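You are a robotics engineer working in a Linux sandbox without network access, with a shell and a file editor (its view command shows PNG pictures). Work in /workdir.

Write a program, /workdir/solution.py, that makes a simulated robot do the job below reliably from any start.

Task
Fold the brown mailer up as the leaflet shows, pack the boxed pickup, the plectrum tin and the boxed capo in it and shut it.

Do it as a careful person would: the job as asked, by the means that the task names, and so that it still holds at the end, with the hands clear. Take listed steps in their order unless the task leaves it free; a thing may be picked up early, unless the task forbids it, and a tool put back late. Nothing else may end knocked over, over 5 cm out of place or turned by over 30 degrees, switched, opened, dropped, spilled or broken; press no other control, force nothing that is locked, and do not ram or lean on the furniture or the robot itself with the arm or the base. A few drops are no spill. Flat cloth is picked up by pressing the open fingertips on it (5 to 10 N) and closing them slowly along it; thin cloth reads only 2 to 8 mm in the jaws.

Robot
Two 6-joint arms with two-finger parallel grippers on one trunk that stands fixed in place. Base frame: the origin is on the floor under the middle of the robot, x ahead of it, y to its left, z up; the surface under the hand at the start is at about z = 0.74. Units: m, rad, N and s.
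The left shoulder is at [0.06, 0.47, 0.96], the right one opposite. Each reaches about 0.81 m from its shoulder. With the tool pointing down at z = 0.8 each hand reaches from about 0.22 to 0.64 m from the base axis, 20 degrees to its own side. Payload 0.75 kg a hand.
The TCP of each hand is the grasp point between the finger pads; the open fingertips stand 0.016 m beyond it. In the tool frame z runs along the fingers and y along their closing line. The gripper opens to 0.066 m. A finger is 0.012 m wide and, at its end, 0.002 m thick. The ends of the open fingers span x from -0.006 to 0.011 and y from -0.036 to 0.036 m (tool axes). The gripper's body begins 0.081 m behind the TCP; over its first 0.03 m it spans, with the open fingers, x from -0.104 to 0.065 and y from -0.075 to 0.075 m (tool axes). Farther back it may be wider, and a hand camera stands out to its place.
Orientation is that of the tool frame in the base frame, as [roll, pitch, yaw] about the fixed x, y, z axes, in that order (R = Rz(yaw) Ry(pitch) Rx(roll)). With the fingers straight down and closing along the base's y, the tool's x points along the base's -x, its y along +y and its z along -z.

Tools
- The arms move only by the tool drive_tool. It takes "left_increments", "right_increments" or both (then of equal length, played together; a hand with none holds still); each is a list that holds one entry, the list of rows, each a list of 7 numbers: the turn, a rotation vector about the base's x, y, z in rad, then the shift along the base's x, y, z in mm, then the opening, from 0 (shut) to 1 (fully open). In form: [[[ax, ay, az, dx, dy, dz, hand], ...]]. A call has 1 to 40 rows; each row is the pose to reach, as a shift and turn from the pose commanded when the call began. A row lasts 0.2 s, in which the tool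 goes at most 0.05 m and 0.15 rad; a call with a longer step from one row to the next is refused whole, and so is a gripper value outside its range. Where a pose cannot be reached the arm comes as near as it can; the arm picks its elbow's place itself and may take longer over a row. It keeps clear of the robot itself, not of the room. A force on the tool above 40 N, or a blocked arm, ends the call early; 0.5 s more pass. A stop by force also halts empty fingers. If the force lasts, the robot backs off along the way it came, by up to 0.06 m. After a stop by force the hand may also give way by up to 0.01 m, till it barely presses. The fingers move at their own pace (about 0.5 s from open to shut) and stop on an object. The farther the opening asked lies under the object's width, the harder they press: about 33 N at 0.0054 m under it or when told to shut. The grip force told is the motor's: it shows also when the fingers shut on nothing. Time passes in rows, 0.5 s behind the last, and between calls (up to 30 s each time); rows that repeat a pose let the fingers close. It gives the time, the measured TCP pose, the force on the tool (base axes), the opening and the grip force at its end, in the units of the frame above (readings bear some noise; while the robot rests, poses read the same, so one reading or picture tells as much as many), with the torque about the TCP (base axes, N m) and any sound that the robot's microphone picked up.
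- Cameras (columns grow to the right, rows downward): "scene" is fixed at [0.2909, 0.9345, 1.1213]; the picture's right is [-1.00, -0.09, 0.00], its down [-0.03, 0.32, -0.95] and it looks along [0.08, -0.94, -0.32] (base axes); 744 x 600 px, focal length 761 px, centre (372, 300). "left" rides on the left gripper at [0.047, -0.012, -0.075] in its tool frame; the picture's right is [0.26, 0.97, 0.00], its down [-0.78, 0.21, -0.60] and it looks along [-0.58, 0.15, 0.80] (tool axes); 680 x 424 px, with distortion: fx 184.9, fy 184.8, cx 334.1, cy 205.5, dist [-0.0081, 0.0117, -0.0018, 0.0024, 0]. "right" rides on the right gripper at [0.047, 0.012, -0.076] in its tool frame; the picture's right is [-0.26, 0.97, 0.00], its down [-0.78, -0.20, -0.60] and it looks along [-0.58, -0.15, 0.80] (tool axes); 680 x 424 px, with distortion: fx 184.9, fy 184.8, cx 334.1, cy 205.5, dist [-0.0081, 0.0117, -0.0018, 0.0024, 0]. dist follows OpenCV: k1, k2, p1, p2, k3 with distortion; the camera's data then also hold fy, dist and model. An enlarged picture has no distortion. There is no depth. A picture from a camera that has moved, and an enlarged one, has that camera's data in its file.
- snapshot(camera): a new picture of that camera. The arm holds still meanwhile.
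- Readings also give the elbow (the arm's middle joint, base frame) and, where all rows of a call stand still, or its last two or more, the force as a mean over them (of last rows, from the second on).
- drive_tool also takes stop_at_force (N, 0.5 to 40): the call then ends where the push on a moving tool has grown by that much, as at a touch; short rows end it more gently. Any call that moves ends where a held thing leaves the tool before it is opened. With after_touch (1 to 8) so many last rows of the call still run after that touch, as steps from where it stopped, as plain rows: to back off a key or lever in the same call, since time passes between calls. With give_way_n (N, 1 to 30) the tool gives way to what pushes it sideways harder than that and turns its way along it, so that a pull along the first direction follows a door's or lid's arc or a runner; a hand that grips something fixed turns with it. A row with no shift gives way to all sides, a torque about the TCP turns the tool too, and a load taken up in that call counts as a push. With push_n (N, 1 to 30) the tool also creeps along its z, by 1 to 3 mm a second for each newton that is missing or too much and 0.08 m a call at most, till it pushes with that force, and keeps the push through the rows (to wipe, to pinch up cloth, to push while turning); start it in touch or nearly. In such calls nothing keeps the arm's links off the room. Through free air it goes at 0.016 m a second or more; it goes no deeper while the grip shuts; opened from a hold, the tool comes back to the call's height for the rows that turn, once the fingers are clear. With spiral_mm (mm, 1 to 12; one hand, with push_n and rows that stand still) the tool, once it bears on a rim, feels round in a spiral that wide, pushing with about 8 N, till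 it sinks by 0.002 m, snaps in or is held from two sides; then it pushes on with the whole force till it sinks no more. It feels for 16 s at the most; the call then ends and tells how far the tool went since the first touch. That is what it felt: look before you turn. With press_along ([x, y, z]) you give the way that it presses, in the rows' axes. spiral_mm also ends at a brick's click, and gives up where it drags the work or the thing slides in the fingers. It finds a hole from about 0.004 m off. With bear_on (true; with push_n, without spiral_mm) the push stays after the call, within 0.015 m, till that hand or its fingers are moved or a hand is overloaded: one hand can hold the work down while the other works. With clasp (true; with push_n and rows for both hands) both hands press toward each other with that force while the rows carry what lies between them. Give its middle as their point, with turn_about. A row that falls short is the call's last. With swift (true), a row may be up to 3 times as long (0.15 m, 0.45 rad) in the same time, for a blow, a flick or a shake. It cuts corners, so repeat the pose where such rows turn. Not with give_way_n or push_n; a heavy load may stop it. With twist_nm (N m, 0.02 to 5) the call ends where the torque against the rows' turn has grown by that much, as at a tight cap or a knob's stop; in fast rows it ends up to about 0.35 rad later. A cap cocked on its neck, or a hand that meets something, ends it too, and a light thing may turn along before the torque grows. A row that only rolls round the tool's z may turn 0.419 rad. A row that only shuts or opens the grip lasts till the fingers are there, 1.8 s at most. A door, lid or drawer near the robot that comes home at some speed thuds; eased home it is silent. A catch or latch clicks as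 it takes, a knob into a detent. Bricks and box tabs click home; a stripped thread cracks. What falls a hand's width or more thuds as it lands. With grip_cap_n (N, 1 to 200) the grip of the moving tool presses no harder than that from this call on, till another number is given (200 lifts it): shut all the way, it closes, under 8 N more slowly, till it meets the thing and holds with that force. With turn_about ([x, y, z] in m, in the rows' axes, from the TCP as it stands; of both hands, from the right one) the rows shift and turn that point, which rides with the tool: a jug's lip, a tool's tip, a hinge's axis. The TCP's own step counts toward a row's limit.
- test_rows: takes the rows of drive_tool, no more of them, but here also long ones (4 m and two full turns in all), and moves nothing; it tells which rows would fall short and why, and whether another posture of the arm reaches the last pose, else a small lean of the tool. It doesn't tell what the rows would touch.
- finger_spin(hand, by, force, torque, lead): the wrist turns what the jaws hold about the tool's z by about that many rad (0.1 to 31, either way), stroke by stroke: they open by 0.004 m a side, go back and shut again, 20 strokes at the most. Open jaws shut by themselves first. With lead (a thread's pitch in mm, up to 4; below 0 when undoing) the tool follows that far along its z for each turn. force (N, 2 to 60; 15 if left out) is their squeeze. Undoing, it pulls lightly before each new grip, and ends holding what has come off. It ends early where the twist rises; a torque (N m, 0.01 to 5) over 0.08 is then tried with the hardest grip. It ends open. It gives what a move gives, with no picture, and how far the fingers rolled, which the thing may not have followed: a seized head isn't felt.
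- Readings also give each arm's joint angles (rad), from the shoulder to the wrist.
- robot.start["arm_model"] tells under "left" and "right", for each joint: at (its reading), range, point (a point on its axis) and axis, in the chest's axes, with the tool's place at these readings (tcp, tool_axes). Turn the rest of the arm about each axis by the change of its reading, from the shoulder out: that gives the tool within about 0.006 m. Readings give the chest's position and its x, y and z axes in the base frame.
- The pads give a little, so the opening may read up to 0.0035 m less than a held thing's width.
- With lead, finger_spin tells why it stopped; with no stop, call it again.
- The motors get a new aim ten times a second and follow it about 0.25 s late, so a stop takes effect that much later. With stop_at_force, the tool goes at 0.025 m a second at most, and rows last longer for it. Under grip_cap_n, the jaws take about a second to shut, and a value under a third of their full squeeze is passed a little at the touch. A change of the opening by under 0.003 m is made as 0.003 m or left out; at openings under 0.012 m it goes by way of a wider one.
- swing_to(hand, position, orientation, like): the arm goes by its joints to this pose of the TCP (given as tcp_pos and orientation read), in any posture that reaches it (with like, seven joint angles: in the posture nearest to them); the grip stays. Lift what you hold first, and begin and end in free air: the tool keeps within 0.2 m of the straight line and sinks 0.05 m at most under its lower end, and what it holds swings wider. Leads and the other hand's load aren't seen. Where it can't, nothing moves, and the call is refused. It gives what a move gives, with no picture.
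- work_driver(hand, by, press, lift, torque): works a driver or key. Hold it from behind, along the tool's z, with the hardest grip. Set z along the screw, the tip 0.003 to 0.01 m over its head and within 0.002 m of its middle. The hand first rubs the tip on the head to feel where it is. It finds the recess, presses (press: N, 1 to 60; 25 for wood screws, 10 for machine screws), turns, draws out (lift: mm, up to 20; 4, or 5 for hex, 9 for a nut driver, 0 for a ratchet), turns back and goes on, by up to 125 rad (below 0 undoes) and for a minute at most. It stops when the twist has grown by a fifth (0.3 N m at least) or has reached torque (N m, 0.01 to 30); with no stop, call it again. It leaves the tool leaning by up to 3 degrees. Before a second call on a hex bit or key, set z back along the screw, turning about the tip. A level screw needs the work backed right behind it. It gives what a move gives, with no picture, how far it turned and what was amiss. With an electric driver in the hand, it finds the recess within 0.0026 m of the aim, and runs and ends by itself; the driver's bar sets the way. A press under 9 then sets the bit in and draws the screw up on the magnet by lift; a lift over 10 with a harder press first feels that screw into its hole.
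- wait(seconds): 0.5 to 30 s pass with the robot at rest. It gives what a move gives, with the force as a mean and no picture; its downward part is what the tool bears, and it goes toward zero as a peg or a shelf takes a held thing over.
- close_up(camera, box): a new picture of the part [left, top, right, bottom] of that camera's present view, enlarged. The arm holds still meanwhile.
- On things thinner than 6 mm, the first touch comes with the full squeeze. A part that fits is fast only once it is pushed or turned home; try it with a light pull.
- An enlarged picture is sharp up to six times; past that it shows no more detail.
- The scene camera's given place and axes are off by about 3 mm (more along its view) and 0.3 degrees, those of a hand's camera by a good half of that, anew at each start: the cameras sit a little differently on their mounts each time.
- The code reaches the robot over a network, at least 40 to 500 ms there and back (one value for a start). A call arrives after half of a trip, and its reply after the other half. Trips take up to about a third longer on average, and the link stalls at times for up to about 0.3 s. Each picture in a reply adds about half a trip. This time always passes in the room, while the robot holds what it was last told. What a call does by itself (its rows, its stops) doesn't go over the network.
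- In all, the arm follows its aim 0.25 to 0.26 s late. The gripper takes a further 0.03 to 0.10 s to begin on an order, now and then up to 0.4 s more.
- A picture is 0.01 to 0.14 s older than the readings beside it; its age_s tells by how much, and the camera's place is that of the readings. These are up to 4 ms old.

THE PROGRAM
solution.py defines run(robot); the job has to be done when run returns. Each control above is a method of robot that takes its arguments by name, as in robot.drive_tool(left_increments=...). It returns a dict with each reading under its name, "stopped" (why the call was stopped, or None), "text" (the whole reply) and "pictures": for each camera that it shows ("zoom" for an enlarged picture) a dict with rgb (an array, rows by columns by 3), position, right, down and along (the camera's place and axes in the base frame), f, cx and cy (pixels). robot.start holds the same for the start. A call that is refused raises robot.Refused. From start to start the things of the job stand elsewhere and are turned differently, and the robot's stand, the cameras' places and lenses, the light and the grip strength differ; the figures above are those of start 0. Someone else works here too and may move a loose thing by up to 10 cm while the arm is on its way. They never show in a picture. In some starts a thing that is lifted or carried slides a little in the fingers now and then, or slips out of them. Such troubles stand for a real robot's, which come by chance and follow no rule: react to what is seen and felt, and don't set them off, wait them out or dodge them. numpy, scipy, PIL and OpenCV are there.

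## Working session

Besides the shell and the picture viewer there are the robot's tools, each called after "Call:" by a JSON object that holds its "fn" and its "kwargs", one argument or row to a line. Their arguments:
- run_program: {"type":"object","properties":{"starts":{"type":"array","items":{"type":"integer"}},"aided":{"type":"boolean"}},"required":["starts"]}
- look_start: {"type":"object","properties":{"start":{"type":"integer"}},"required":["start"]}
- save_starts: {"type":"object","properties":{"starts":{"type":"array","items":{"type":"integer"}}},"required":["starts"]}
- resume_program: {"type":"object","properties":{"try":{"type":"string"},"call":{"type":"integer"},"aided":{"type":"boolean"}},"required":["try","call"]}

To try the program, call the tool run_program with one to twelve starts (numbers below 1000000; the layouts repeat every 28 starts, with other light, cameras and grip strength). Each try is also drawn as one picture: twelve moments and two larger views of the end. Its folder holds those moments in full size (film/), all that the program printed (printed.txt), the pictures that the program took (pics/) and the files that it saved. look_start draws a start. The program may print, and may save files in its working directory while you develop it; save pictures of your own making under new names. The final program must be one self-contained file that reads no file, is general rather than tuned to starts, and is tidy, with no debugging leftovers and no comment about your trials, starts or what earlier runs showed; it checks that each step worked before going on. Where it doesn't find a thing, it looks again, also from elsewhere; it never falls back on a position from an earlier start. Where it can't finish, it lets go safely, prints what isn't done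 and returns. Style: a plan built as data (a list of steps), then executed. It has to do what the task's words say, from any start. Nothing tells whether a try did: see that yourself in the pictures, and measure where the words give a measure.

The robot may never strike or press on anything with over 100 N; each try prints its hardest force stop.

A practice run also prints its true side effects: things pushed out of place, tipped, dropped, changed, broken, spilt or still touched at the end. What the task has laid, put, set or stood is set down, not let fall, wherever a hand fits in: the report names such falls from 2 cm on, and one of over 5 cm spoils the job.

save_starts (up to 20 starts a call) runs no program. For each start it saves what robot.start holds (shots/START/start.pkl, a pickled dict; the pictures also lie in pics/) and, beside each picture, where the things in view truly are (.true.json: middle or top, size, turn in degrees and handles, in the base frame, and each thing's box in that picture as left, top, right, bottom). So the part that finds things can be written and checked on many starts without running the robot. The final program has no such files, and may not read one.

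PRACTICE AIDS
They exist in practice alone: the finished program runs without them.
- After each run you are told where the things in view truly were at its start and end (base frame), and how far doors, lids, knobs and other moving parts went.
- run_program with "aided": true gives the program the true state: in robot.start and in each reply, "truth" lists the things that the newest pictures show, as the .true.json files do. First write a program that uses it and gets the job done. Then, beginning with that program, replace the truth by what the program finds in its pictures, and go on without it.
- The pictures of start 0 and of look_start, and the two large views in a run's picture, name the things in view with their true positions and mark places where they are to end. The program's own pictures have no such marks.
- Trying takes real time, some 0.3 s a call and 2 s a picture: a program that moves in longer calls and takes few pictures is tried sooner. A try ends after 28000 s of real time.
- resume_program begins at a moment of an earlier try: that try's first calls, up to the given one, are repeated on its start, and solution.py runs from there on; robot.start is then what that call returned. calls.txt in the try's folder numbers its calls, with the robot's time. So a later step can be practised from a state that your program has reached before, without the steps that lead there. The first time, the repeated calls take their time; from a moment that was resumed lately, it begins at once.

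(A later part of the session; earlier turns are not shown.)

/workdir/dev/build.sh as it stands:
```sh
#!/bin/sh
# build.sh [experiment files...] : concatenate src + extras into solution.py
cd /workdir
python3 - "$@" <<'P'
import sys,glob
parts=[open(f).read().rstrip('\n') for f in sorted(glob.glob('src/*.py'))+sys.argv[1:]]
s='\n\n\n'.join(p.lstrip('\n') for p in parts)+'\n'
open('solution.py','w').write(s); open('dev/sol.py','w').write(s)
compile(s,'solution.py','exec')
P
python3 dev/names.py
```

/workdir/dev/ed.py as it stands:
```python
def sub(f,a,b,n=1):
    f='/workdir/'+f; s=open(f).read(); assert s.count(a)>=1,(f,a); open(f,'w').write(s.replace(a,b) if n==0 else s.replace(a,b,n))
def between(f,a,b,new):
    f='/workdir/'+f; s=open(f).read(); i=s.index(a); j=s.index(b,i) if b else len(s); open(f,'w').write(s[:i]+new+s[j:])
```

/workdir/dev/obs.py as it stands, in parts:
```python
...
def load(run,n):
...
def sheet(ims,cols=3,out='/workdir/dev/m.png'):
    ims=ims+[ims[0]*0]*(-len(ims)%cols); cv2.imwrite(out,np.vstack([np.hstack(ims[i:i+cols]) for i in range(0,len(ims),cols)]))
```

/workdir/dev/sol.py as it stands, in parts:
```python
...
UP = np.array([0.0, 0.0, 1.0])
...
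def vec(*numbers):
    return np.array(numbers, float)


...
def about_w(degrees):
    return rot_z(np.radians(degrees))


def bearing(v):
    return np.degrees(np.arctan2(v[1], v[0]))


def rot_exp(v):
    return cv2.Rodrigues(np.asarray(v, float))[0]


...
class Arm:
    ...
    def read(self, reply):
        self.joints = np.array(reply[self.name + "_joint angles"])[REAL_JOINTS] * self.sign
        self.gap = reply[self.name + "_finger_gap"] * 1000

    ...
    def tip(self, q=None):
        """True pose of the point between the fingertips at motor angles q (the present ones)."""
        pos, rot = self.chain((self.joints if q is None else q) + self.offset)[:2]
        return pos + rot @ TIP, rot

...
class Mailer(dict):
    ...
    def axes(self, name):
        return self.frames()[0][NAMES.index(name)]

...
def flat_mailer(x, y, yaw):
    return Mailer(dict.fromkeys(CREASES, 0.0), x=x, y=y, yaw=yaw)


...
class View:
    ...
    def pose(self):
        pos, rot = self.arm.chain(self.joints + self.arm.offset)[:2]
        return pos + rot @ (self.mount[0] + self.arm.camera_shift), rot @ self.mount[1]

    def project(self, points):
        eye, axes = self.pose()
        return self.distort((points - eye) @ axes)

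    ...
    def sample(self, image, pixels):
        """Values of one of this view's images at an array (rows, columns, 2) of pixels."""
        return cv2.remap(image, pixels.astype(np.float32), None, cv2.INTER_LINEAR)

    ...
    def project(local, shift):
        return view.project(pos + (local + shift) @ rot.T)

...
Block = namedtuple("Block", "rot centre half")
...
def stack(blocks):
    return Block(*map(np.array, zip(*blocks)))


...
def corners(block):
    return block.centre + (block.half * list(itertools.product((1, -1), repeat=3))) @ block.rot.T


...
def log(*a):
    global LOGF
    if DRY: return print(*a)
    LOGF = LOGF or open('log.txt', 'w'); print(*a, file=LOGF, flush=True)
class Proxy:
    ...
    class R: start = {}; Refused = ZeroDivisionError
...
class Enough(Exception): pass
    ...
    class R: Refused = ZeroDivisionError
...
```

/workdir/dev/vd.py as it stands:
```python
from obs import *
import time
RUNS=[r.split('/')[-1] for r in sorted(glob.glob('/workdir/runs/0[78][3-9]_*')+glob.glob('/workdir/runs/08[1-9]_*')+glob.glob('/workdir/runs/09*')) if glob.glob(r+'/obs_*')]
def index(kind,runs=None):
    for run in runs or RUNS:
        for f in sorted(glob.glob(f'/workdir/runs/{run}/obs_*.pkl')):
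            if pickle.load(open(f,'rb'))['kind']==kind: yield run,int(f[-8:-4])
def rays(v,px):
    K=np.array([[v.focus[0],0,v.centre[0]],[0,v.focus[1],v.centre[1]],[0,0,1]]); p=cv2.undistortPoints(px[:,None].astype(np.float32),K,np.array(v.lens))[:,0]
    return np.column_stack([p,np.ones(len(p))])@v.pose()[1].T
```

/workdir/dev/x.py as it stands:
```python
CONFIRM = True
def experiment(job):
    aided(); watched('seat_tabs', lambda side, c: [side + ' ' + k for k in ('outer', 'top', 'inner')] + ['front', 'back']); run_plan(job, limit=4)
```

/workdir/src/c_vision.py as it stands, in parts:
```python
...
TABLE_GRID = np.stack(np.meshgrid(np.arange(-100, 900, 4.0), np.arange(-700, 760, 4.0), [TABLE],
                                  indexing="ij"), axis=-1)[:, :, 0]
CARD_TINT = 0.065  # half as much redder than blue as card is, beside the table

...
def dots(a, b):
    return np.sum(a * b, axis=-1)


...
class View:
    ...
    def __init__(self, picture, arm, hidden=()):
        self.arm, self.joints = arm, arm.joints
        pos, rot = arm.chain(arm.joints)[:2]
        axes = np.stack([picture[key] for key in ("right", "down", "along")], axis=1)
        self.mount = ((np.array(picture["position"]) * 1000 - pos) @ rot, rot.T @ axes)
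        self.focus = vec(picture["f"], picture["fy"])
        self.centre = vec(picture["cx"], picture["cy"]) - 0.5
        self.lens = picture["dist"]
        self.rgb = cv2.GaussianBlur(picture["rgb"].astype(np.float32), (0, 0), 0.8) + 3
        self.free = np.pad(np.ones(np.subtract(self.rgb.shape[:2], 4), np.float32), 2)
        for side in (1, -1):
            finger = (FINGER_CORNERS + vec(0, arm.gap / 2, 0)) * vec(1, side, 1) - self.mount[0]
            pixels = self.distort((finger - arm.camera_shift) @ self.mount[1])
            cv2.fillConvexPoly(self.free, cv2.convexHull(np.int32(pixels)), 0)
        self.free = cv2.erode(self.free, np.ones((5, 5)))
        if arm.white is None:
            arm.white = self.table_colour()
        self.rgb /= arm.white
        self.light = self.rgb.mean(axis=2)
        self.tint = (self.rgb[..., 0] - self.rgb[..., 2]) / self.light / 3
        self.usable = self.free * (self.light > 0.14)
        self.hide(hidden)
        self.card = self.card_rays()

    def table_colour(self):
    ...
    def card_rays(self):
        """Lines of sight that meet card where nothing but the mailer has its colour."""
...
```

View /workdir/dev/m.png

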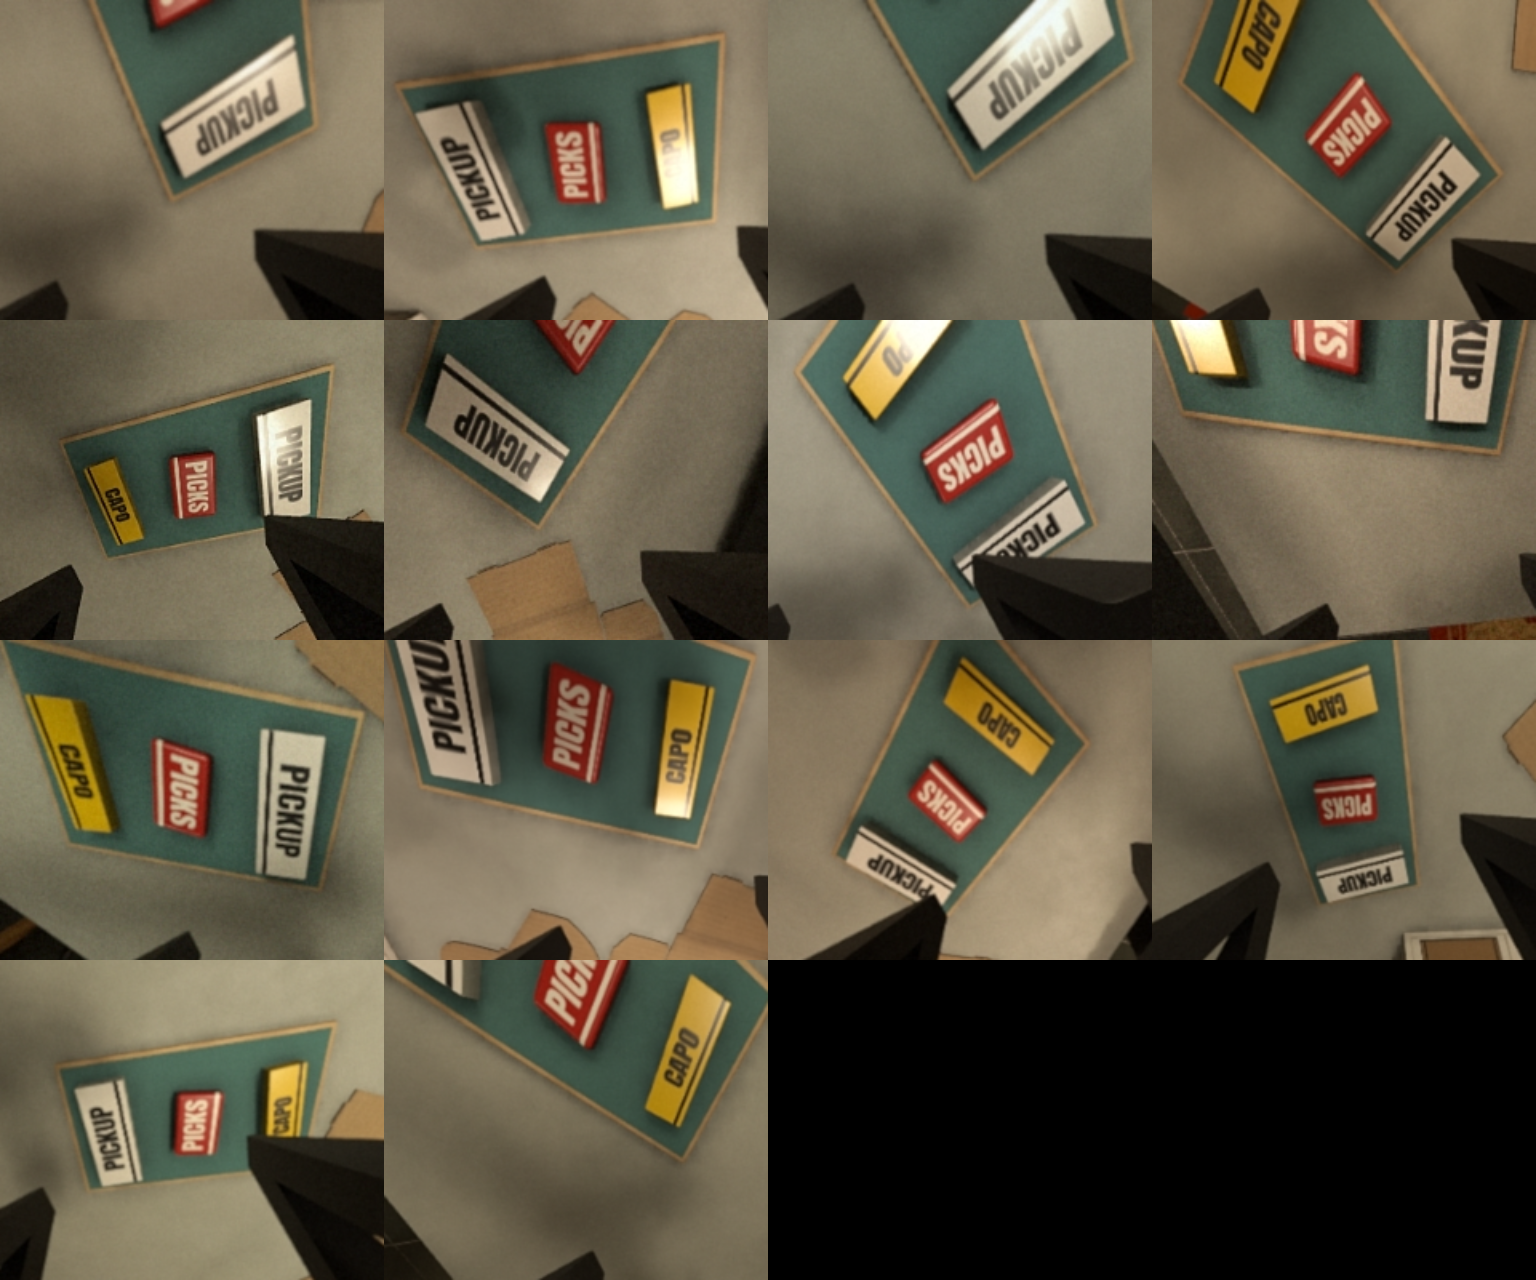

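```bash
cd /workdir; for s in 29 50; do echo "## $s"; sed -n '/before pack the pickup x1/,/before bend the tuck/p' runs/077_start$s/log.txt | cut -c1-230 | head -30; cat runs/077_start$s/printed.txt | cut -c1-200; done; ls runs/077_start29 | grep -v -E 'cp_|obs_'; sed -n 381,404p runs/077_start29/calls.txt | cut -c1-160
```

```text
## 29
== CP 381 before pack the pickup x1 t=1279
  goods 387 {'pickup': ([421.0, -242.0], -45), 'tin': ([360.0, -298.0], -54), 'capo': ([302.0, -351.0], -43), 'board': ([363.0, -296.0], -48)}
    387 right 5 at [  73. -249.   13.] lean 16 az 134 close -136 q345 [-0.3  0.9 -1.4]
  STOP 393 stopped in row 6 (right hand): the held thing left the tool; the commanded pose is now the measured one
  look 404 front=89 back=89 lid=2 tuck=0 LFE=90 LBE=90 LW=0 LO=90 LT=80 LI=99 RFE=90 RBE=90 RW=1 RO=90 RT=82 RI=98 x=343 y=9 yaw=0 unseen ['LBE', 'RBE'] moved [ 0.1  0.4 -0.5] fit [-1.4 -0.4  0.2] z 0
== CP 404 before pack the pickup x2 t=1350
  goods 410 {'pickup': ([419.0, -242.0], -45), 'tin': ([360.0, -298.0], -54), 'capo': ([302.0, -351.0], -43), 'board': ([363.0, -296.0], -48)}
    410 right 4 at [  73. -248.   13.] lean 16 az 135 close -135 q345 [-0.3  0.9 -1.4]
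  STOP 417 stopped in row 22 (right hand): the held thing left the tool; the commanded pose is now the measured one
  look 427 front=89 back=89 lid=2 tuck=0 LFE=90 LBE=90 LW=0 LO=90 LT=80 LI=99 RFE=90 RBE=90 RW=1 RO=90 RT=82 RI=98 x=343 y=9 yaw=0 unseen ['back', 'LFE', 'LBE'] moved [ 1.4  0.4 -0.2] fit [-0.4  0.6  0.6] z 0
== CP 427 before pack the pickup x3 t=1419
  goods 433 {'pickup': ([352.0, -176.0], -1), 'tin': ([360.0, -298.0], -54), 'capo': ([302.0, -351.0], -43), 'board': ([363.0, -296.0], -48)}
    433 right 4 at [   3. -186.   10.] lean 16 az 178 close -92 q345 [-0.4  0.6 -1.9]
  look 448 x=343 y=9 yaw=0 unseen [] moved [ 0.4 -0.6 -0.6] fit [-1.7  1.1  0.5] z 0
== CP 448 before pack the tin x1 t=1479
  goods 454 {'tin': ([360.0, -298.0], -54), 'capo': ([302.0, -351.0], -43), 'board': ([363.0, -296.0], -48)}
    454 right 3 at [  13. -305.   14.] lean 16 az 125 close -145 q345 [-0.4  0.8 -1.2]
  look 470 x=343 y=9 yaw=0 unseen [] moved [ 1.7 -1.1 -0.5] fit [-0.8  1.3  0.3] z 0
== CP 470 before pack the capo x1 t=1544
  goods 476 {'capo': ([302.0, -351.0], -43), 'board': ([363.0, -296.0], -48)}
    476 right -1 at [ -45. -358.   13.] lean 16 az 137 close -133 q345 [-0.4  0.6 -1.3]
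  look 491 x=343 y=8 yaw=0 unseen [] moved [ 0.8 -2.3 -0.3] fit [-1.2  1.4  0.6] z 0
== CP 491 before bend the tuck flap x1 t=1606
pack the pickup: stopped in row 6 (right hand): the held thing left the tool; the commanded pose is now the measured one
pack the pickup: stopped in row 22 (right hand): the held thing left the tool; the commanded pose is now the measured one
turn the wings in: stopped in row 32 (left hand): the force on the tool passed its limit at 50 N (the readings are from after the stop); the commanded pose is now the measured one
* DONE {'lay the blank square': 3, 'pack the pickup': 3, 'bend the tuck flap': 2, 'turn the wings in': 2} x=303 y=87 yaw=2 front=89 RFE=90 RO=90 RT=94 RBE=90 back=91 RI=85 LFE=90 LO=90 LBE=90 LT=94 LI
## 50
== CP 402 before pack the pickup x1 t=1234
  goods 408 {'pickup': ([578.0, -370.0], -146), 'tin': ([536.0, -300.0], -155), 'capo': ([495.0, -233.0], -144), 'board': ([538.0, -303.0], -149)}
    408 right -2 at [ 242. -375.   13.] lean 16 az 34 close 124 q345 [-0.   1.7 -0.4]
  STOP 418 stopped in row 11 (right hand): the force on the tool passed its limit at 40 N (the readings are from after the stop); the commanded pose is now the measured one
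  look 427 front=90 back=91 lid=24 tuck=-0 LFE=90 LBE=90 LW=-1 LO=90 LT=80 LI=99 RFE=90 RBE=90 RW=1 RO=90 RT=94 RI=85 x=261 y=116 yaw=-3 unseen ['LFE', 'LBE', 'LO', 'LT', 'LI'] moved [-79.1 108.1  -3. ] fit [-0.   0.5 -0.4] z 0
== CP 427 before pack the pickup x2 t=1306
  goods 433 {'pickup': ([371.0, -26.0], -3), 'tin': ([536.0, -300.0], -155), 'capo': ([495.0, -233.0], -144), 'board': ([538.0, -303.0], -149)}
     opt 0 -999 unreach@16 | -999 unreach@16
     opt 1 -999 unreach@16 | -999 unreach@16
     opt 2 -999 unreach@16 | -999 unreach@16
     opt 3 -999 unreach@16 | -999 unreach@16
     opt 4 -999 unreach@16 | -999 unreach@16
     opt 5 -999 unreach@16 | -999 unreach@16
  look 442 front=90 back=91 lid=24 tuck=-0 LFE=90 LBE=90 LW=-1 LO=90 LT=87 LI=93 RFE=90 RBE=90 RW=1 RO=90 RT=94 RI=85 x=261 y=116 yaw=-3 unseen ['LFE', 'LBE', 'RFE'] moved [ 0.  -0.5  0.4] fit [ 0.7  1.2 -0.5] z 0
== CP 442 before pack the pickup x3 t=1343
  goods 448 {'pickup': ([371.0, -26.0], -3), 'tin': ([536.0, -300.0], -155), 'capo': ([495.0, -233.0], -144), 'board': ([538.0, -303.0], -149)}
  look 457 front=90 back=91 lid=24 tuck=-0 LFE=90 LBE=90 LW=-1 LO=90 LT=87 LI=93 RFE=90 RBE=90 RW=1 RO=90 RT=94 RI=85 x=261 y=116 yaw=-3 unseen ['LFE', 'LBE', 'RFE'] moved [-0.7 -1.2  0.5] fit [ 0.6  0.3 -0.2] z 0
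== CP 457 end t=1376
turn the left back ear in: stopped in row 26 (left hand): the arm was blocked (hand on something outside); the commanded pose is now the measured one
pack the pickup: stopped in row 11 (right hand): the force on the tool passed its limit at 40 N (the readings are from after the stop); the commanded pose is now the measured one
pack the pickup: no room for the right hand
pack the pickup: no room for the right hand
* gave up: pack the pickup {'lay the blank square': 3, 'turn the left back ear in': 2, 'pack the pickup': 4} x=259 y=119 yaw=-3 RI=85 back=91 front=90 RT=94 LO=90 RO=90 LBE=90 LFE=90 RBE=90 RFE=90 LT=
calls.txt
film
film.png
log.txt
pics
printed.txt
solution.py
381 1279.0 s drive_tool
382 1279.6 s snapshot
383 1284.2 s drive_tool
384 1284.7 s snapshot
385 1291.5 s drive_tool
386 1292.0 s snapshot
387 1295.5 s drive_tool
388 1301.5 s drive_tool
389 1302.0 s snapshot
390 1302.7 s snapshot
391 1305.6 s drive_tool
392 1309.2 s drive_tool
393 1312.0 s drive_tool
394 1313.2 s swing_to
395 1317.0 s drive_tool
396 1322.4 s drive_tool
397 1323.7 s swing_to
398 1324.8 s snapshot
399 1329.5 s drive_tool
400 1330.0 s snapshot
401 1334.0 s drive_tool
402 1341.7 s drive_tool
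403 1342.2 s snapshot
404 1349.6 s drive_tool
```

```bash
cd /workdir/dev; cat > /tmp/t.py <<'E'
import sys; sys.path.insert(0,'/workdir/dev')
from vd import *
np.set_printoptions(precision=2)
seen=set(); S={}
for r,n in index('goods'):
    if r in seen: continue
    seen.add(r); d=load(r,n); g=vec(d['gauge']['x'],d['gauge']['y'],0)
    for v in d['V']:
        for k,t in d['items'].items():
            h=np.array(t['size'])*500; R=about_w(t['yaw']); c=np.array(t['centre'])*1000+g
            if k=='board': P=np.array([(x,y,h[2]) for x in np.linspace(-50,50,9) for y in (-39,39)])
            else: P=np.array([(x,y,h[2]) for x in (-h[0]+5,h[0]-5) for y in np.linspace(-.4,.4,5)*h[1]])
            px=v.project(c+P@R.T)[None]; ok=v.sample(v.free,px)[0]>.99
            if ok.sum()>3: S.setdefault(k,[]).append(np.median(v.sample(v.rgb,px)[0][ok],0))
for k,a in S.items():
    a=np.array(a); l=a.mean(1); print(k,len(a),'light',np.percentile(l,(0,10,50,90,100)),'\n  r-b',np.percentile((a[:,0]-a[:,2])/l/3,(0,10,50,90,100)),'r-g',np.percentile((a[:,0]-a[:,1])/l/3,(0,10,50,90,100)),'g-b',np.percentile((a[:,1]-a[:,2])/l/3,(0,10,50,90,100)))
d=load('077_start29',491); v=d['V'][0]; a=v.rgb[(v.tint>.1)&(v.tint<.25)&(v.usable>0)]; l=a.mean(1); print('card',np.percentile(l,(10,50,90)),np.percentile((a[:,0]-a[:,1])/l/3,(10,50,90)),np.percentile((a[:,1]-a[:,2])/l/3,(10,50,90)))
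ims=[]
for r,n in (('077_start29',491),('077_start33',None),('077_start53',None)):
    L=[m for _,m in index('inspect',[r])]; c=int(re.search(r'CP (\d+) before bend the tuck',open(f'../runs/{r}/log.txt').read())[1]); d=load(r,c); ims+=[v.raw[:,:,::-1] for v in d['V']]
sheet(ims,2)
E
python3 /tmp/t.py
```

```text
pickup 26 light [1.03 1.15 1.42 1.66 1.76] 
  r-b [-0.02 -0.02 -0.01  0.    0.01] r-g [-0.   -0.    0.    0.01  0.01] g-b [-0.02 -0.02 -0.01 -0.01 -0.  ]
board 28 light [0.4  0.5  0.63 0.75 0.82] 
  r-b [-0.13 -0.13 -0.13 -0.12 -0.12] r-g [-0.12 -0.11 -0.11 -0.11 -0.1 ] g-b [-0.02 -0.02 -0.02 -0.02 -0.01]
tin 25 light [0.33 0.52 0.72 1.02 1.13] 
  r-b [0.04 0.15 0.27 0.39 0.47] r-g [0.04 0.15 0.26 0.38 0.43] g-b [-0.01 -0.    0.01  0.03  0.04]
capo 25 light [0.63 0.77 0.91 1.44 1.83] 
  r-b [0.08 0.11 0.32 0.44 0.5 ] r-g [0.01 0.02 0.07 0.1  0.1 ] g-b [0.07 0.09 0.24 0.35 0.4 ]
card [0.24 0.48 0.68] [0.06 0.08 0.12] [0.06 0.08 0.11]
```

View /workdir/dev/m.png

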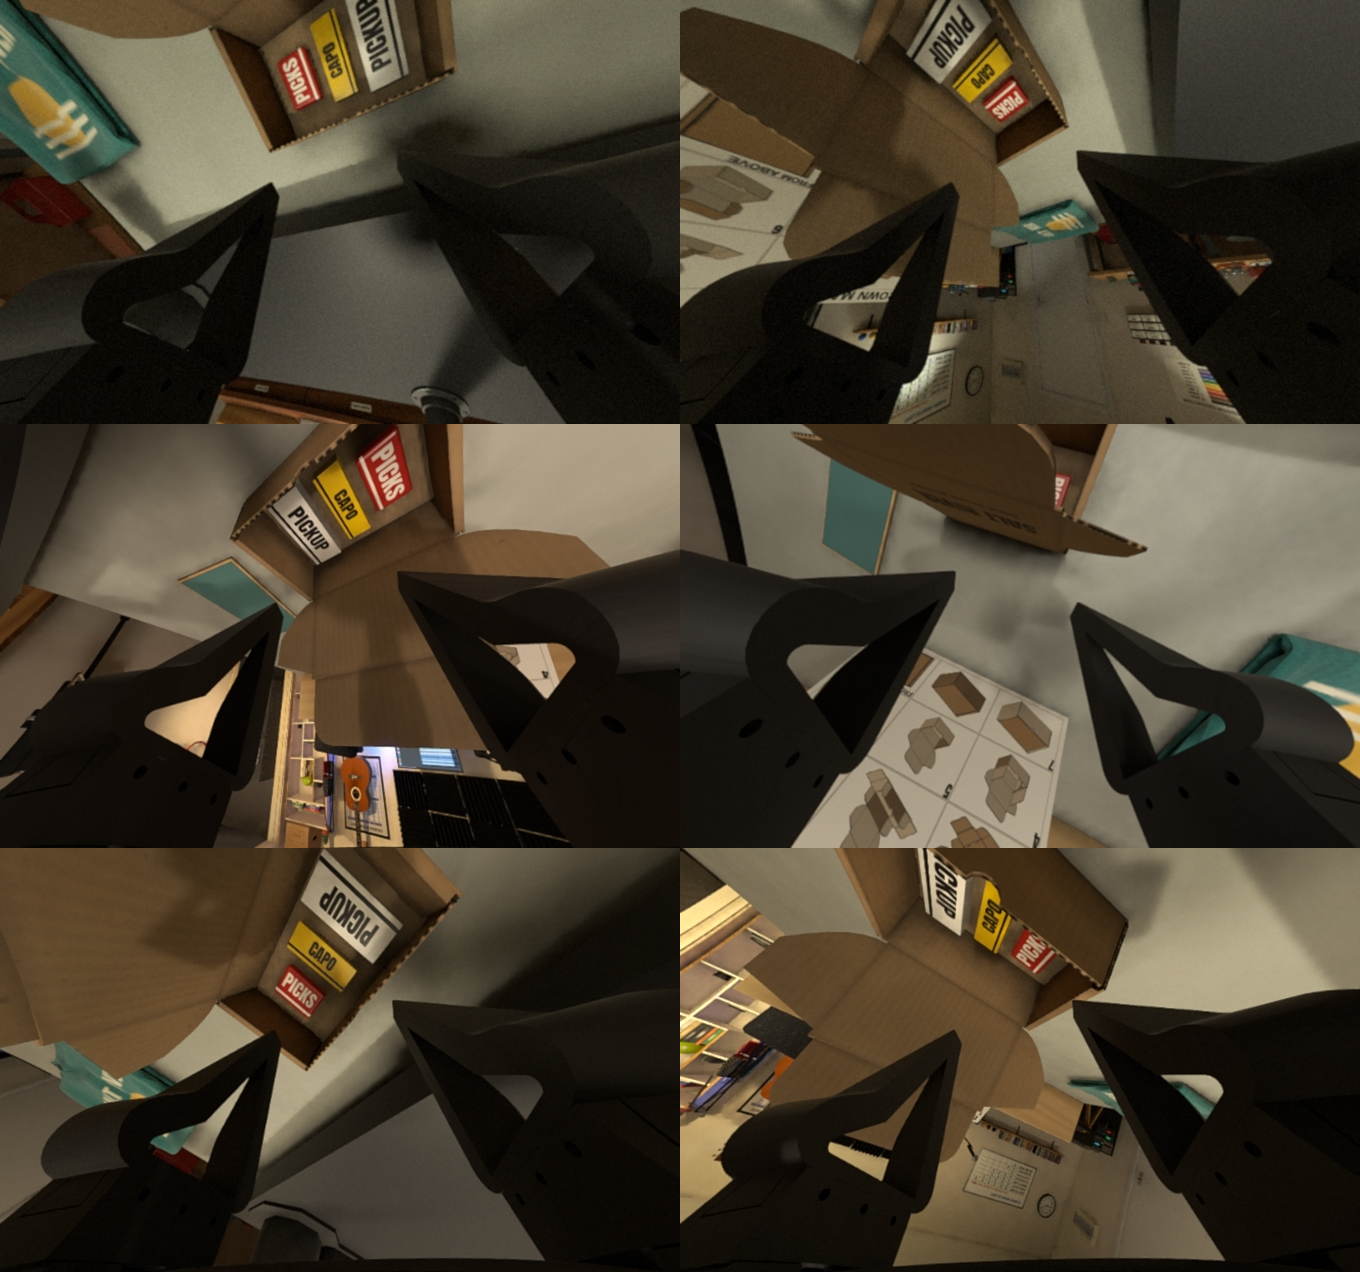

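```bash
cd /workdir
cat > src/e_goods.py <<'E'
# ------------------------------------------------------------------ seeing the goods

SIZES = {"board": vec(130, 240, 8), "pickup": vec(95, 42, 21), "tin": vec(58, 42, 16),
         "capo": vec(80, 30, 17)}
BOARD_RIM = 3.0
FLAT_MOVES = vec(1, 1, 0, 0, 0, 1)


def marks(view, name):
    """Two images for a thing: how much each spot looks like its top, and like nothing else."""
    if name not in view.marks:
        r, g, b = np.moveaxis(view.rgb, 2, 0)
        colour = np.clip({"board": (g - r) / view.light / 0.33,
                          "pickup": b - 2 * np.abs(r - b) - 2 * np.abs(r - g),
                          "tin": (r - g - np.abs(g - b)) / 0.4,
                          "capo": (g - b - np.abs(r - g)) / 0.3}[name], 0, 2)
        whole = cv2.morphologyEx(colour, cv2.MORPH_CLOSE, np.ones((7, 7)))
        telling = 2.5 * (whole - colour) if name == "pickup" else whole
        view.marks[name] = whole, np.minimum(telling, 1)
    return view.marks[name]


def likeness(views, name, block, moves, width):
    """How well some views show a thing's top, after each of some moves in its own axes."""
    half = block.half - vec(1, 1, 0) * BOARD_RIM * (name == "board")
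    sides = [vec(1, 0, 0), vec(0, 1, 0), vec(-1, 0, 0), vec(0, -1, 0)]
    outward = np.repeat(sides, 9, axis=0)
    rim = (outward + UP + np.cross(UP, outward) * np.tile(np.linspace(-0.8, 0.8, 9), 4)[:, None]) * half
    local = np.concatenate([rim - outward * width, rim + outward * width, rim * vec(0.6, 0.45, 1)])
    turns = Rotation.from_rotvec(moves[:, 3:], degrees=True).as_matrix()
    points = block.centre + (local @ turns.transpose(0, 2, 1) + moves[:, None, :3]) @ block.rot.T
    edges = seen = telling = 0
    for view in views:
        pixels, (whole, own) = view.project(points), marks(view, name)
        inner, outer, _ = np.split(view.sample(whole, pixels), 3, axis=1)
        free = np.prod(np.split(view.sample(view.free, pixels), 3, axis=1)[:2], axis=0)
        edges = edges + dots(np.tanh((inner - outer) / 0.3), free)
        telling = telling + np.split(view.sample(own * view.free, pixels), 3, axis=1)[2].sum(axis=1)
        seen = seen + free.sum(axis=1)
    return edges / (seen + 6) * np.minimum(telling / (seen + 1) / 0.25, 1)


def settle(views, name, block, reach):
    """Move a thing by about a reach (mm, then degrees) till it fits some views; also tell how well."""
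    random = np.random.default_rng(0)
    for scale in (1, 0.6, 0.35, 0.2, 0.12, 0.07, 0.04):
        moves = random.normal(size=(500, 6)) * reach * scale
        moves[0] = 0
        scores = likeness(views, name, block, moves, 1.5 + 4 * scale)
        move = moves[scores.argmax()]
        block = block._replace(centre=block.centre + block.rot @ move[:3],
                               rot=block.rot @ rot_exp(np.radians(move[3:])))
    return block, scores.max()


def match(evidence, shape, yaws, rim):
    """For each cell of the table, how well a shape fits there at its best turn, and that turn.

    The shape tells which points of its own plane lie inside it.
    """
    cells, scores = np.stack(np.mgrid[-85:86, -85:86], axis=-1) * 4.0, []
    for yaw in yaws:
        inside = np.float32(shape(cells @ about_w(yaw)[:2, :2]))
        pattern = 2 * inside - cv2.dilate(inside, np.ones((rim, rim), np.uint8))
        scores.append(cv2.filter2D(np.float32(evidence), -1, pattern / inside.sum(),
                                   borderType=cv2.BORDER_CONSTANT))
    return np.max(scores, axis=0), np.array(yaws, float)[np.argmax(scores, axis=0)]


def find_thing(views, name, floor):
    """A thing as some views show it best, and how well; floor gives the height under a place."""
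    half, pixels = SIZES[name] / 2, [view.project(TABLE_GRID + UP * (SIZES[name][2] + 4)) for view in views]
    seen = [view.sample(view.free, where) for view, where in zip(views, pixels)]
    evidence = sum(view.sample(marks(view, name)[1], where) * free
                   for view, where, free in zip(views, pixels, seen)) / (sum(seen) + 0.01)
    scores, yaws = match(evidence * WORKTOP, lambda at: np.all(np.abs(at) < half[:2], axis=-1),
                         range(0, 180, 10), 3)
    found = []
    for _ in range(3):
        cell = np.unravel_index(scores.argmax(), scores.shape)
        place = TABLE_GRID[cell]
        block = Block(about_w(yaws[cell]), place + UP * (floor(place) + half[2]), half)
        found.append(settle(views, name, block, 7 * FLAT_MOVES))
        scores[np.linalg.norm(TABLE_GRID - place, axis=-1) < 25] = -1
    return max(found, key=lambda option: option[1])
E
python3 - <<'E'
import sys; sys.path.insert(0,'dev')
from ed import *
sub('src/c_vision.py','CARD_TINT = 0.065','WORKTOP = np.all((TABLE_GRID > (180, -560, 0)) & (TABLE_GRID < (700, 430, 999)), axis=-1)\nCARD_TINT = 0.065')
sub('src/c_vision.py','        self.card = self.card_rays()\n','        self.card, self.marks = self.card_rays(), {}\n')
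E
sh dev/build.sh dev/hook.py dev/x.py; cd dev; cat > evg.py <<'E'
from vd import *
from multiprocessing import Pool
cv2.setNumThreads(1)
def one(a):
    r,n=a; d=load(r,n); g=vec(d['gauge']['x'],d['gauge']['y'],0); out=[]
    for k,t in d['items'].items():
        if k not in d['fresh']: continue
        c=np.array(t['centre'])*1000+g; t0=time.time()
        inbox=k!='board' and c[2]-SIZES[k][2]/2<745 and np.linalg.norm(d['T'].local(c)[:2])<80
        if d['kind']=='inspect' and not inbox: continue
        if d['kind']=='confirm':
            b0=Block(about_w(t['yaw']+4),c+vec(5,-4,0),SIZES[k]/2); v=d['V'][0]
            if k=='board' or np.linalg.norm(v.arm.tip()[0]-c)>75: continue
            b,s=settle(d['V'],k,b0,7*FLAT_MOVES)
        else: b,s=find_thing(d['V'],k,lambda p:round(c[2]-SIZES[k][2]/2-740))
        out.append((r,n,k,inbox,s,(b.centre-c)[:2],(bearing(b.rot[:,0])-t['yaw']+90)%180-90,time.time()-t0))
    return out
if __name__=='__main__':
    L=[a for a in index(sys.argv[1]) if a[0][:3] in sys.argv[2:]]
    with Pool(2) as p: R=sum(p.map(one,L,2),[])
    for r,n,k,ib,s,e,y,t in R:
        if s<.5 or np.linalg.norm(e)>4 or abs(y)>3: print(r[1:3]+r[-3:],n,k,'box'*int(ib),'%.2f'%s,e,'%.0f'%y)
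    for k in SIZES:
        A=[x for x in R if x[2]==k]
        if A: print(k,len(A),'score',np.percentile([x[4] for x in A],(10,50)).round(2).tolist(),'err',np.percentile([np.linalg.norm(x[5]) for x in A],(50,90)),'yaw',np.percentile([abs(x[6]) for x in A],(50,90)),'t %.2f'%np.mean([x[7] for x in A]))
E
export OMP_NUM_THREADS=1; python3 evg.py goods 073 074 077; python3 evg.py confirm 077;  python3 evg.py inspect 077
```

```text
73rt0 44 capo  0.83 [1.8 0. ] -4
73rt0 44 board  0.54 [-4.2  2. ] -1
73rt0 53 board  0.48 [3.8 1.3] -3
73t19 53 pickup  0.83 [-4.1  1.7] -0
74t28 55 capo  0.17 [ 351.6 -260.4] 68
74t28 55 board  0.60 [-4.5 -1.8] -1
74t38 44 board  0.71 [3.1 3.2] -0
74t41 44 pickup  0.92 [4.8 2.9] 1
74t41 44 tin  0.89 [5.4 2.2] -1
74t41 44 capo  0.85 [6.7 0.8] 0
74t41 44 board  0.79 [4.6 1.4] 1
74t41 55 pickup  0.87 [5.3 2.4] -2
74t41 55 tin  0.92 [6.4 1.6] 0
74t41 55 capo  0.90 [6.3 0.8] 0
74t41 55 board  0.79 [5.2 1.9] 0
74t47 45 pickup  0.48 [22.8 28.1] -76
74t47 45 capo  0.66 [-1.7 -0.2] -3
74t47 56 board  0.57 [-5.5  2.4] -1
74t55 45 capo  0.71 [ 4.5 -0. ] 4
77t29 410 board  0.54 [-43.8 -37. ] -0
77t29 454 pickup box 0.30 [ -10.7 -242.9] -48
77t29 476 pickup box 0.16 [ 46.9 399.2] 85
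77t29 476 tin box 0.62 [ 0.5 -1.1] -5
77t33 44 board  0.67 [ 6.2 -3.1] 0
77t33 55 pickup  0.88 [3.8 1.6] 0
77t33 55 tin  0.91 [5.1 0.8] 0
77t33 55 capo  0.85 [6.  0.2] -1
77t33 55 board  0.61 [2.2 5.1] 1
77t33 447 tin  0.91 [4.7 0.8] -0
77t33 447 capo  0.84 [ 5.8 -1.7] -1
77t33 447 board  0.56 [-54.4  11.6] 1
77t33 469 pickup box 0.25 [  89.1 -233.5] 75
77t33 469 tin  0.91 [4.5 0. ] 1
77t33 469 capo  0.78 [ 5.7 -1.1] 3
77t33 491 pickup box 0.08 [316.3  32.5] -73
77t33 491 tin box 0.27 [  90.2 -603.6] -2
77t33 491 capo  0.79 [ 6.1 -1.5] -2
77t33 491 board  0.66 [2.2 4.2] 0
77t36 45 board  0.61 [3.5 6. ] 1
77t44 44 board  0.51 [-58.3   0.1] 2
77t50 45 pickup  0.81 [-4.7 -0.3] 1
77t50 56 pickup  0.79 [-5.  -0.8] 0
77t50 56 tin  0.91 [-3.6 -1.7] -0
77t50 56 capo  0.54 [-0.8 -4.3] -7
77t50 56 board  0.57 [-3.3 -5.1] -1
77t50 408 capo  0.50 [-1.3 -3. ] -6
77t50 408 board  0.53 [-6.5  0.5] -1
77t50 433 capo  0.59 [-1.2 -2.6] -7
77t50 433 board  0.58 [-7.  -0.2] 0
77t50 448 pickup  0.26 [ 176.4 -249.7] 50
77t50 448 capo  0.52 [ 5.1 -9.4] -10
77t53 402 pickup box 0.25 [  12.5 -266.3] -42
77t53 424 pickup box 0.20 [288.6  18.2] 51
77t53 424 tin box 0.43 [ 247.5 -605. ] 1
board 40 score [0.53, 0.6] err [3.8 6.9] yaw [0.6 1.7] t 0.39
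pickup 40 score [0.25, 0.82] err [  3.3 268.9] yaw [ 0.8 52.8] t 0.39
tin 40 score [0.85, 0.91] err [2.7 5.3] yaw [0.4 1. ] t 0.39
capo 40 score [0.58, 0.87] err [2.5 6.3] yaw [1.  6.1] t 0.39
77t33 451 pickup  0.78 [ 4.7 -0.9] -1
77t33 495 capo  0.86 [ 4.1 -1.8] 0
pickup 8 score [0.64, 0.75] err [2.7 3.8] yaw [0.3 0.6] t 0.05
tin 3 score [0.81, 0.81] err [1.5 3.1] yaw [0.3 0.4] t 0.05
capo 4 score [0.79, 0.8] err [2.2 3.8] yaw [0.6 2. ] t 0.05
77t29 470 pickup box 0.26 [  91.6 -118.7] -50
77t29 470 tin box 0.45 [-1.5  0.8] -2
77t29 518 pickup box 0.23 [  83.  -218.5] -15
77t29 518 tin box 0.53 [-0.5  1. ] 4
77t29 518 capo box 0.45 [-3.2  2.5] 8
77t29 562 capo box 0.47 [-2.4  0.3] 3
77t29 583 pickup box 0.19 [319.3 -72.7] -78
77t29 583 tin box 0.76 [-5.5 -2.5] -2
77t29 583 capo box 0.53 [-18.2   2.3] -11
77t29 599 pickup box 0.05 [396.5 372.5] -3
77t29 599 capo box 0.61 [-17.1  -0.2] -1
77t29 618 pickup box 0.27 [ 323.3 -106.1] 48
77t29 618 capo box 0.02 [-129.4 -193.3] 79
77t33 508 pickup box 0.21 [ 110.7 -123. ] -8
77t33 508 capo box 0.46 [ 2.6 -0.5] 2
77t33 536 pickup box 0.35 [  99.6 -211.4] -6
77t33 581 pickup box 0.11 [ 160.7 -364.2] 68
77t33 603 pickup box 0.21 [ 127.4 -205.4] -14
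77t33 603 capo box 0.23 [-29.2  17.1] -90
77t33 622 pickup box 0.16 [ 147.3 -210.6] -39
77t33 622 capo box 0.30 [ 1.7 -1.8] 2
77t33 642 pickup box 0.09 [ 124.7 -213.8] -22
77t33 642 capo box 0.01 [-102.8   65.2] 89
77t53 450 tin box 0.75 [-0.2 -8.1] 1
77t53 478 tin box 0.75 [-1.2 -8. ] -0
77t53 493 pickup box 0.76 [ 0.1 -1.6] 3
77t53 509 tin box 0.41 [ 0.2 -5.5] -12
77t53 547 pickup box 0.25 [ 35.8 289.1] -63
77t53 547 tin box 0.28 [4.1 1.5] -0
77t53 547 capo box 0.25 [-15.7  -1.3] 0
77t53 566 pickup box 0.15 [ -88.5 -331.7] 41
77t53 566 capo box 0.02 [ 37.3 113.1] -21
pickup 33 score [0.15, 0.72] err [  2.6 337.7] yaw [ 1.1 49.6] t 0.50
tin 26 score [0.48, 0.76] err [2.8 5.8] yaw [1.  2.3] t 0.51
capo 27 score [0.14, 0.71] err [ 2.5 67.9] yaw [ 0.9 44.6] t 0.49
```

```bash
cd /workdir; python3 - <<'E'
import sys; sys.path.insert(0,'dev')
from ed import *
sub('src/e_goods.py','2.5 * (whole - colour) if','3 * (whole - colour) / (whole + 0.3) if')
sub('src/e_goods.py','''    random = np.random.default_rng(0)
''','''    random = np.random.default_rng(0)
    blur = max(1.5, *(1.7 * np.linalg.norm(view.pose()[0] - block.centre) / view.focus[0]
                      for view in views))
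''')
sub('src/e_goods.py','1.5 + 4 * scale','blur + 4 * scale')
E
sh dev/build.sh dev/hook.py dev/x.py; cd dev; export OMP_NUM_THREADS=1; python3 evg.py goods 073 074 077 | tail -4;  cat > /tmp/t.py <<'E'
import sys; sys.path.insert(0,'/workdir/dev')
from vd import *
for r in ('077_start29','077_start33','077_start53'):
    c=int(re.search(r'CP (\d+) before bend the tuck',open(f'../runs/{r}/log.txt').read())[1]); d=load(r,c); t=d['true']; m=flat_mailer(t['x'],t['y'],t['yaw'])
    print(r,{k:(m.local(np.array(x['centre'])*1000).round().tolist(),round((x['yaw']-t['yaw']+90)%180-90)) for k,x in d['items'].items() if k!='board'})
ims=[]
for r,n in index('confirm',['077_start29','077_start33','077_start53','077_start50']):
    d=load(r,n); g=vec(d['gauge']['x'],d['gauge']['y'],0); v=d['V'][0]
    for k,t in d['items'].items():
        c=np.array(t['centre'])*1000+g
        if k=='board' or np.linalg.norm(v.arm.tip()[0]-c)>75: continue
        b,s=settle(d['V'],k,Block(about_w(t['yaw']+4),c+vec(5,-4,0),SIZES[k]/2),vec(8,8,3,0,0,7))
        print(r[-2:],n,k,'%.2f'%s,b.centre-c)
        im=v.raw[:,:,::-1].copy(); P=v.project(corners(b))
        for p in P[::2]: cv2.circle(im,tuple(np.int32(p.round())),2,(0,255,0),-1)
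        ims.append(im[:260,170:510])
sheet(ims[:8],4)
E
python3 /tmp/t.py
```

```text
board 40 score [0.71, 0.82] err [2.8 4.8] yaw [0.4 0.7] t 0.42
pickup 40 score [0.29, 0.84] err [  3.8 292.9] yaw [ 1.  36.9] t 0.42
tin 40 score [0.86, 0.92] err [2.7 5.3] yaw [0.9 2.2] t 0.42
capo 40 score [0.63, 0.89] err [2.8 6.7] yaw [1.  4.7] t 0.42
077_start29 {'pickup': ([4.0, -49.0, 13.0], 2), 'tin': ([3.0, 50.0, 11.0], 1), 'capo': ([3.0, 0.0, 11.0], 1)}
077_start33 {'pickup': ([0.0, -52.0, 13.0], -2), 'tin': ([2.0, 50.0, 11.0], 0), 'capo': ([1.0, 1.0, 11.0], 0)}
077_start53 {'pickup': ([2.0, -52.0, 13.0], 1), 'tin': ([5.0, 49.0, 11.0], -2), 'capo': ([3.0, -1.0, 11.0], 0)}
29 390 pickup 0.83 [-0.9  1.3 -1.7]
29 414 pickup 0.82 [-0.3  0.3 -0.7]
29 437 pickup 0.70 [-1.7  1.8 -6.1]
29 458 tin 0.81 [-1.4  0.8 -0.1]
29 479 capo 0.80 [-0.4  1.   2.8]
33 451 pickup 0.78 [ 4.9 -1.  -0.5]
33 473 tin 0.84 [ 3.8 -0.8 -4.5]
33 495 capo 0.86 [ 4.1 -1.7 -0.4]
53 384 pickup 0.85 [ 0.3  2.5 -1. ]
53 406 tin 0.83 [0.3 0.5 0.6]
53 427 capo 0.82 [0.4 1.3 0.7]
50 49 capo 0.80 [-0.9 -0.7 -5. ]
50 412 pickup 0.72 [-4.1 -1.2  1.7]
```

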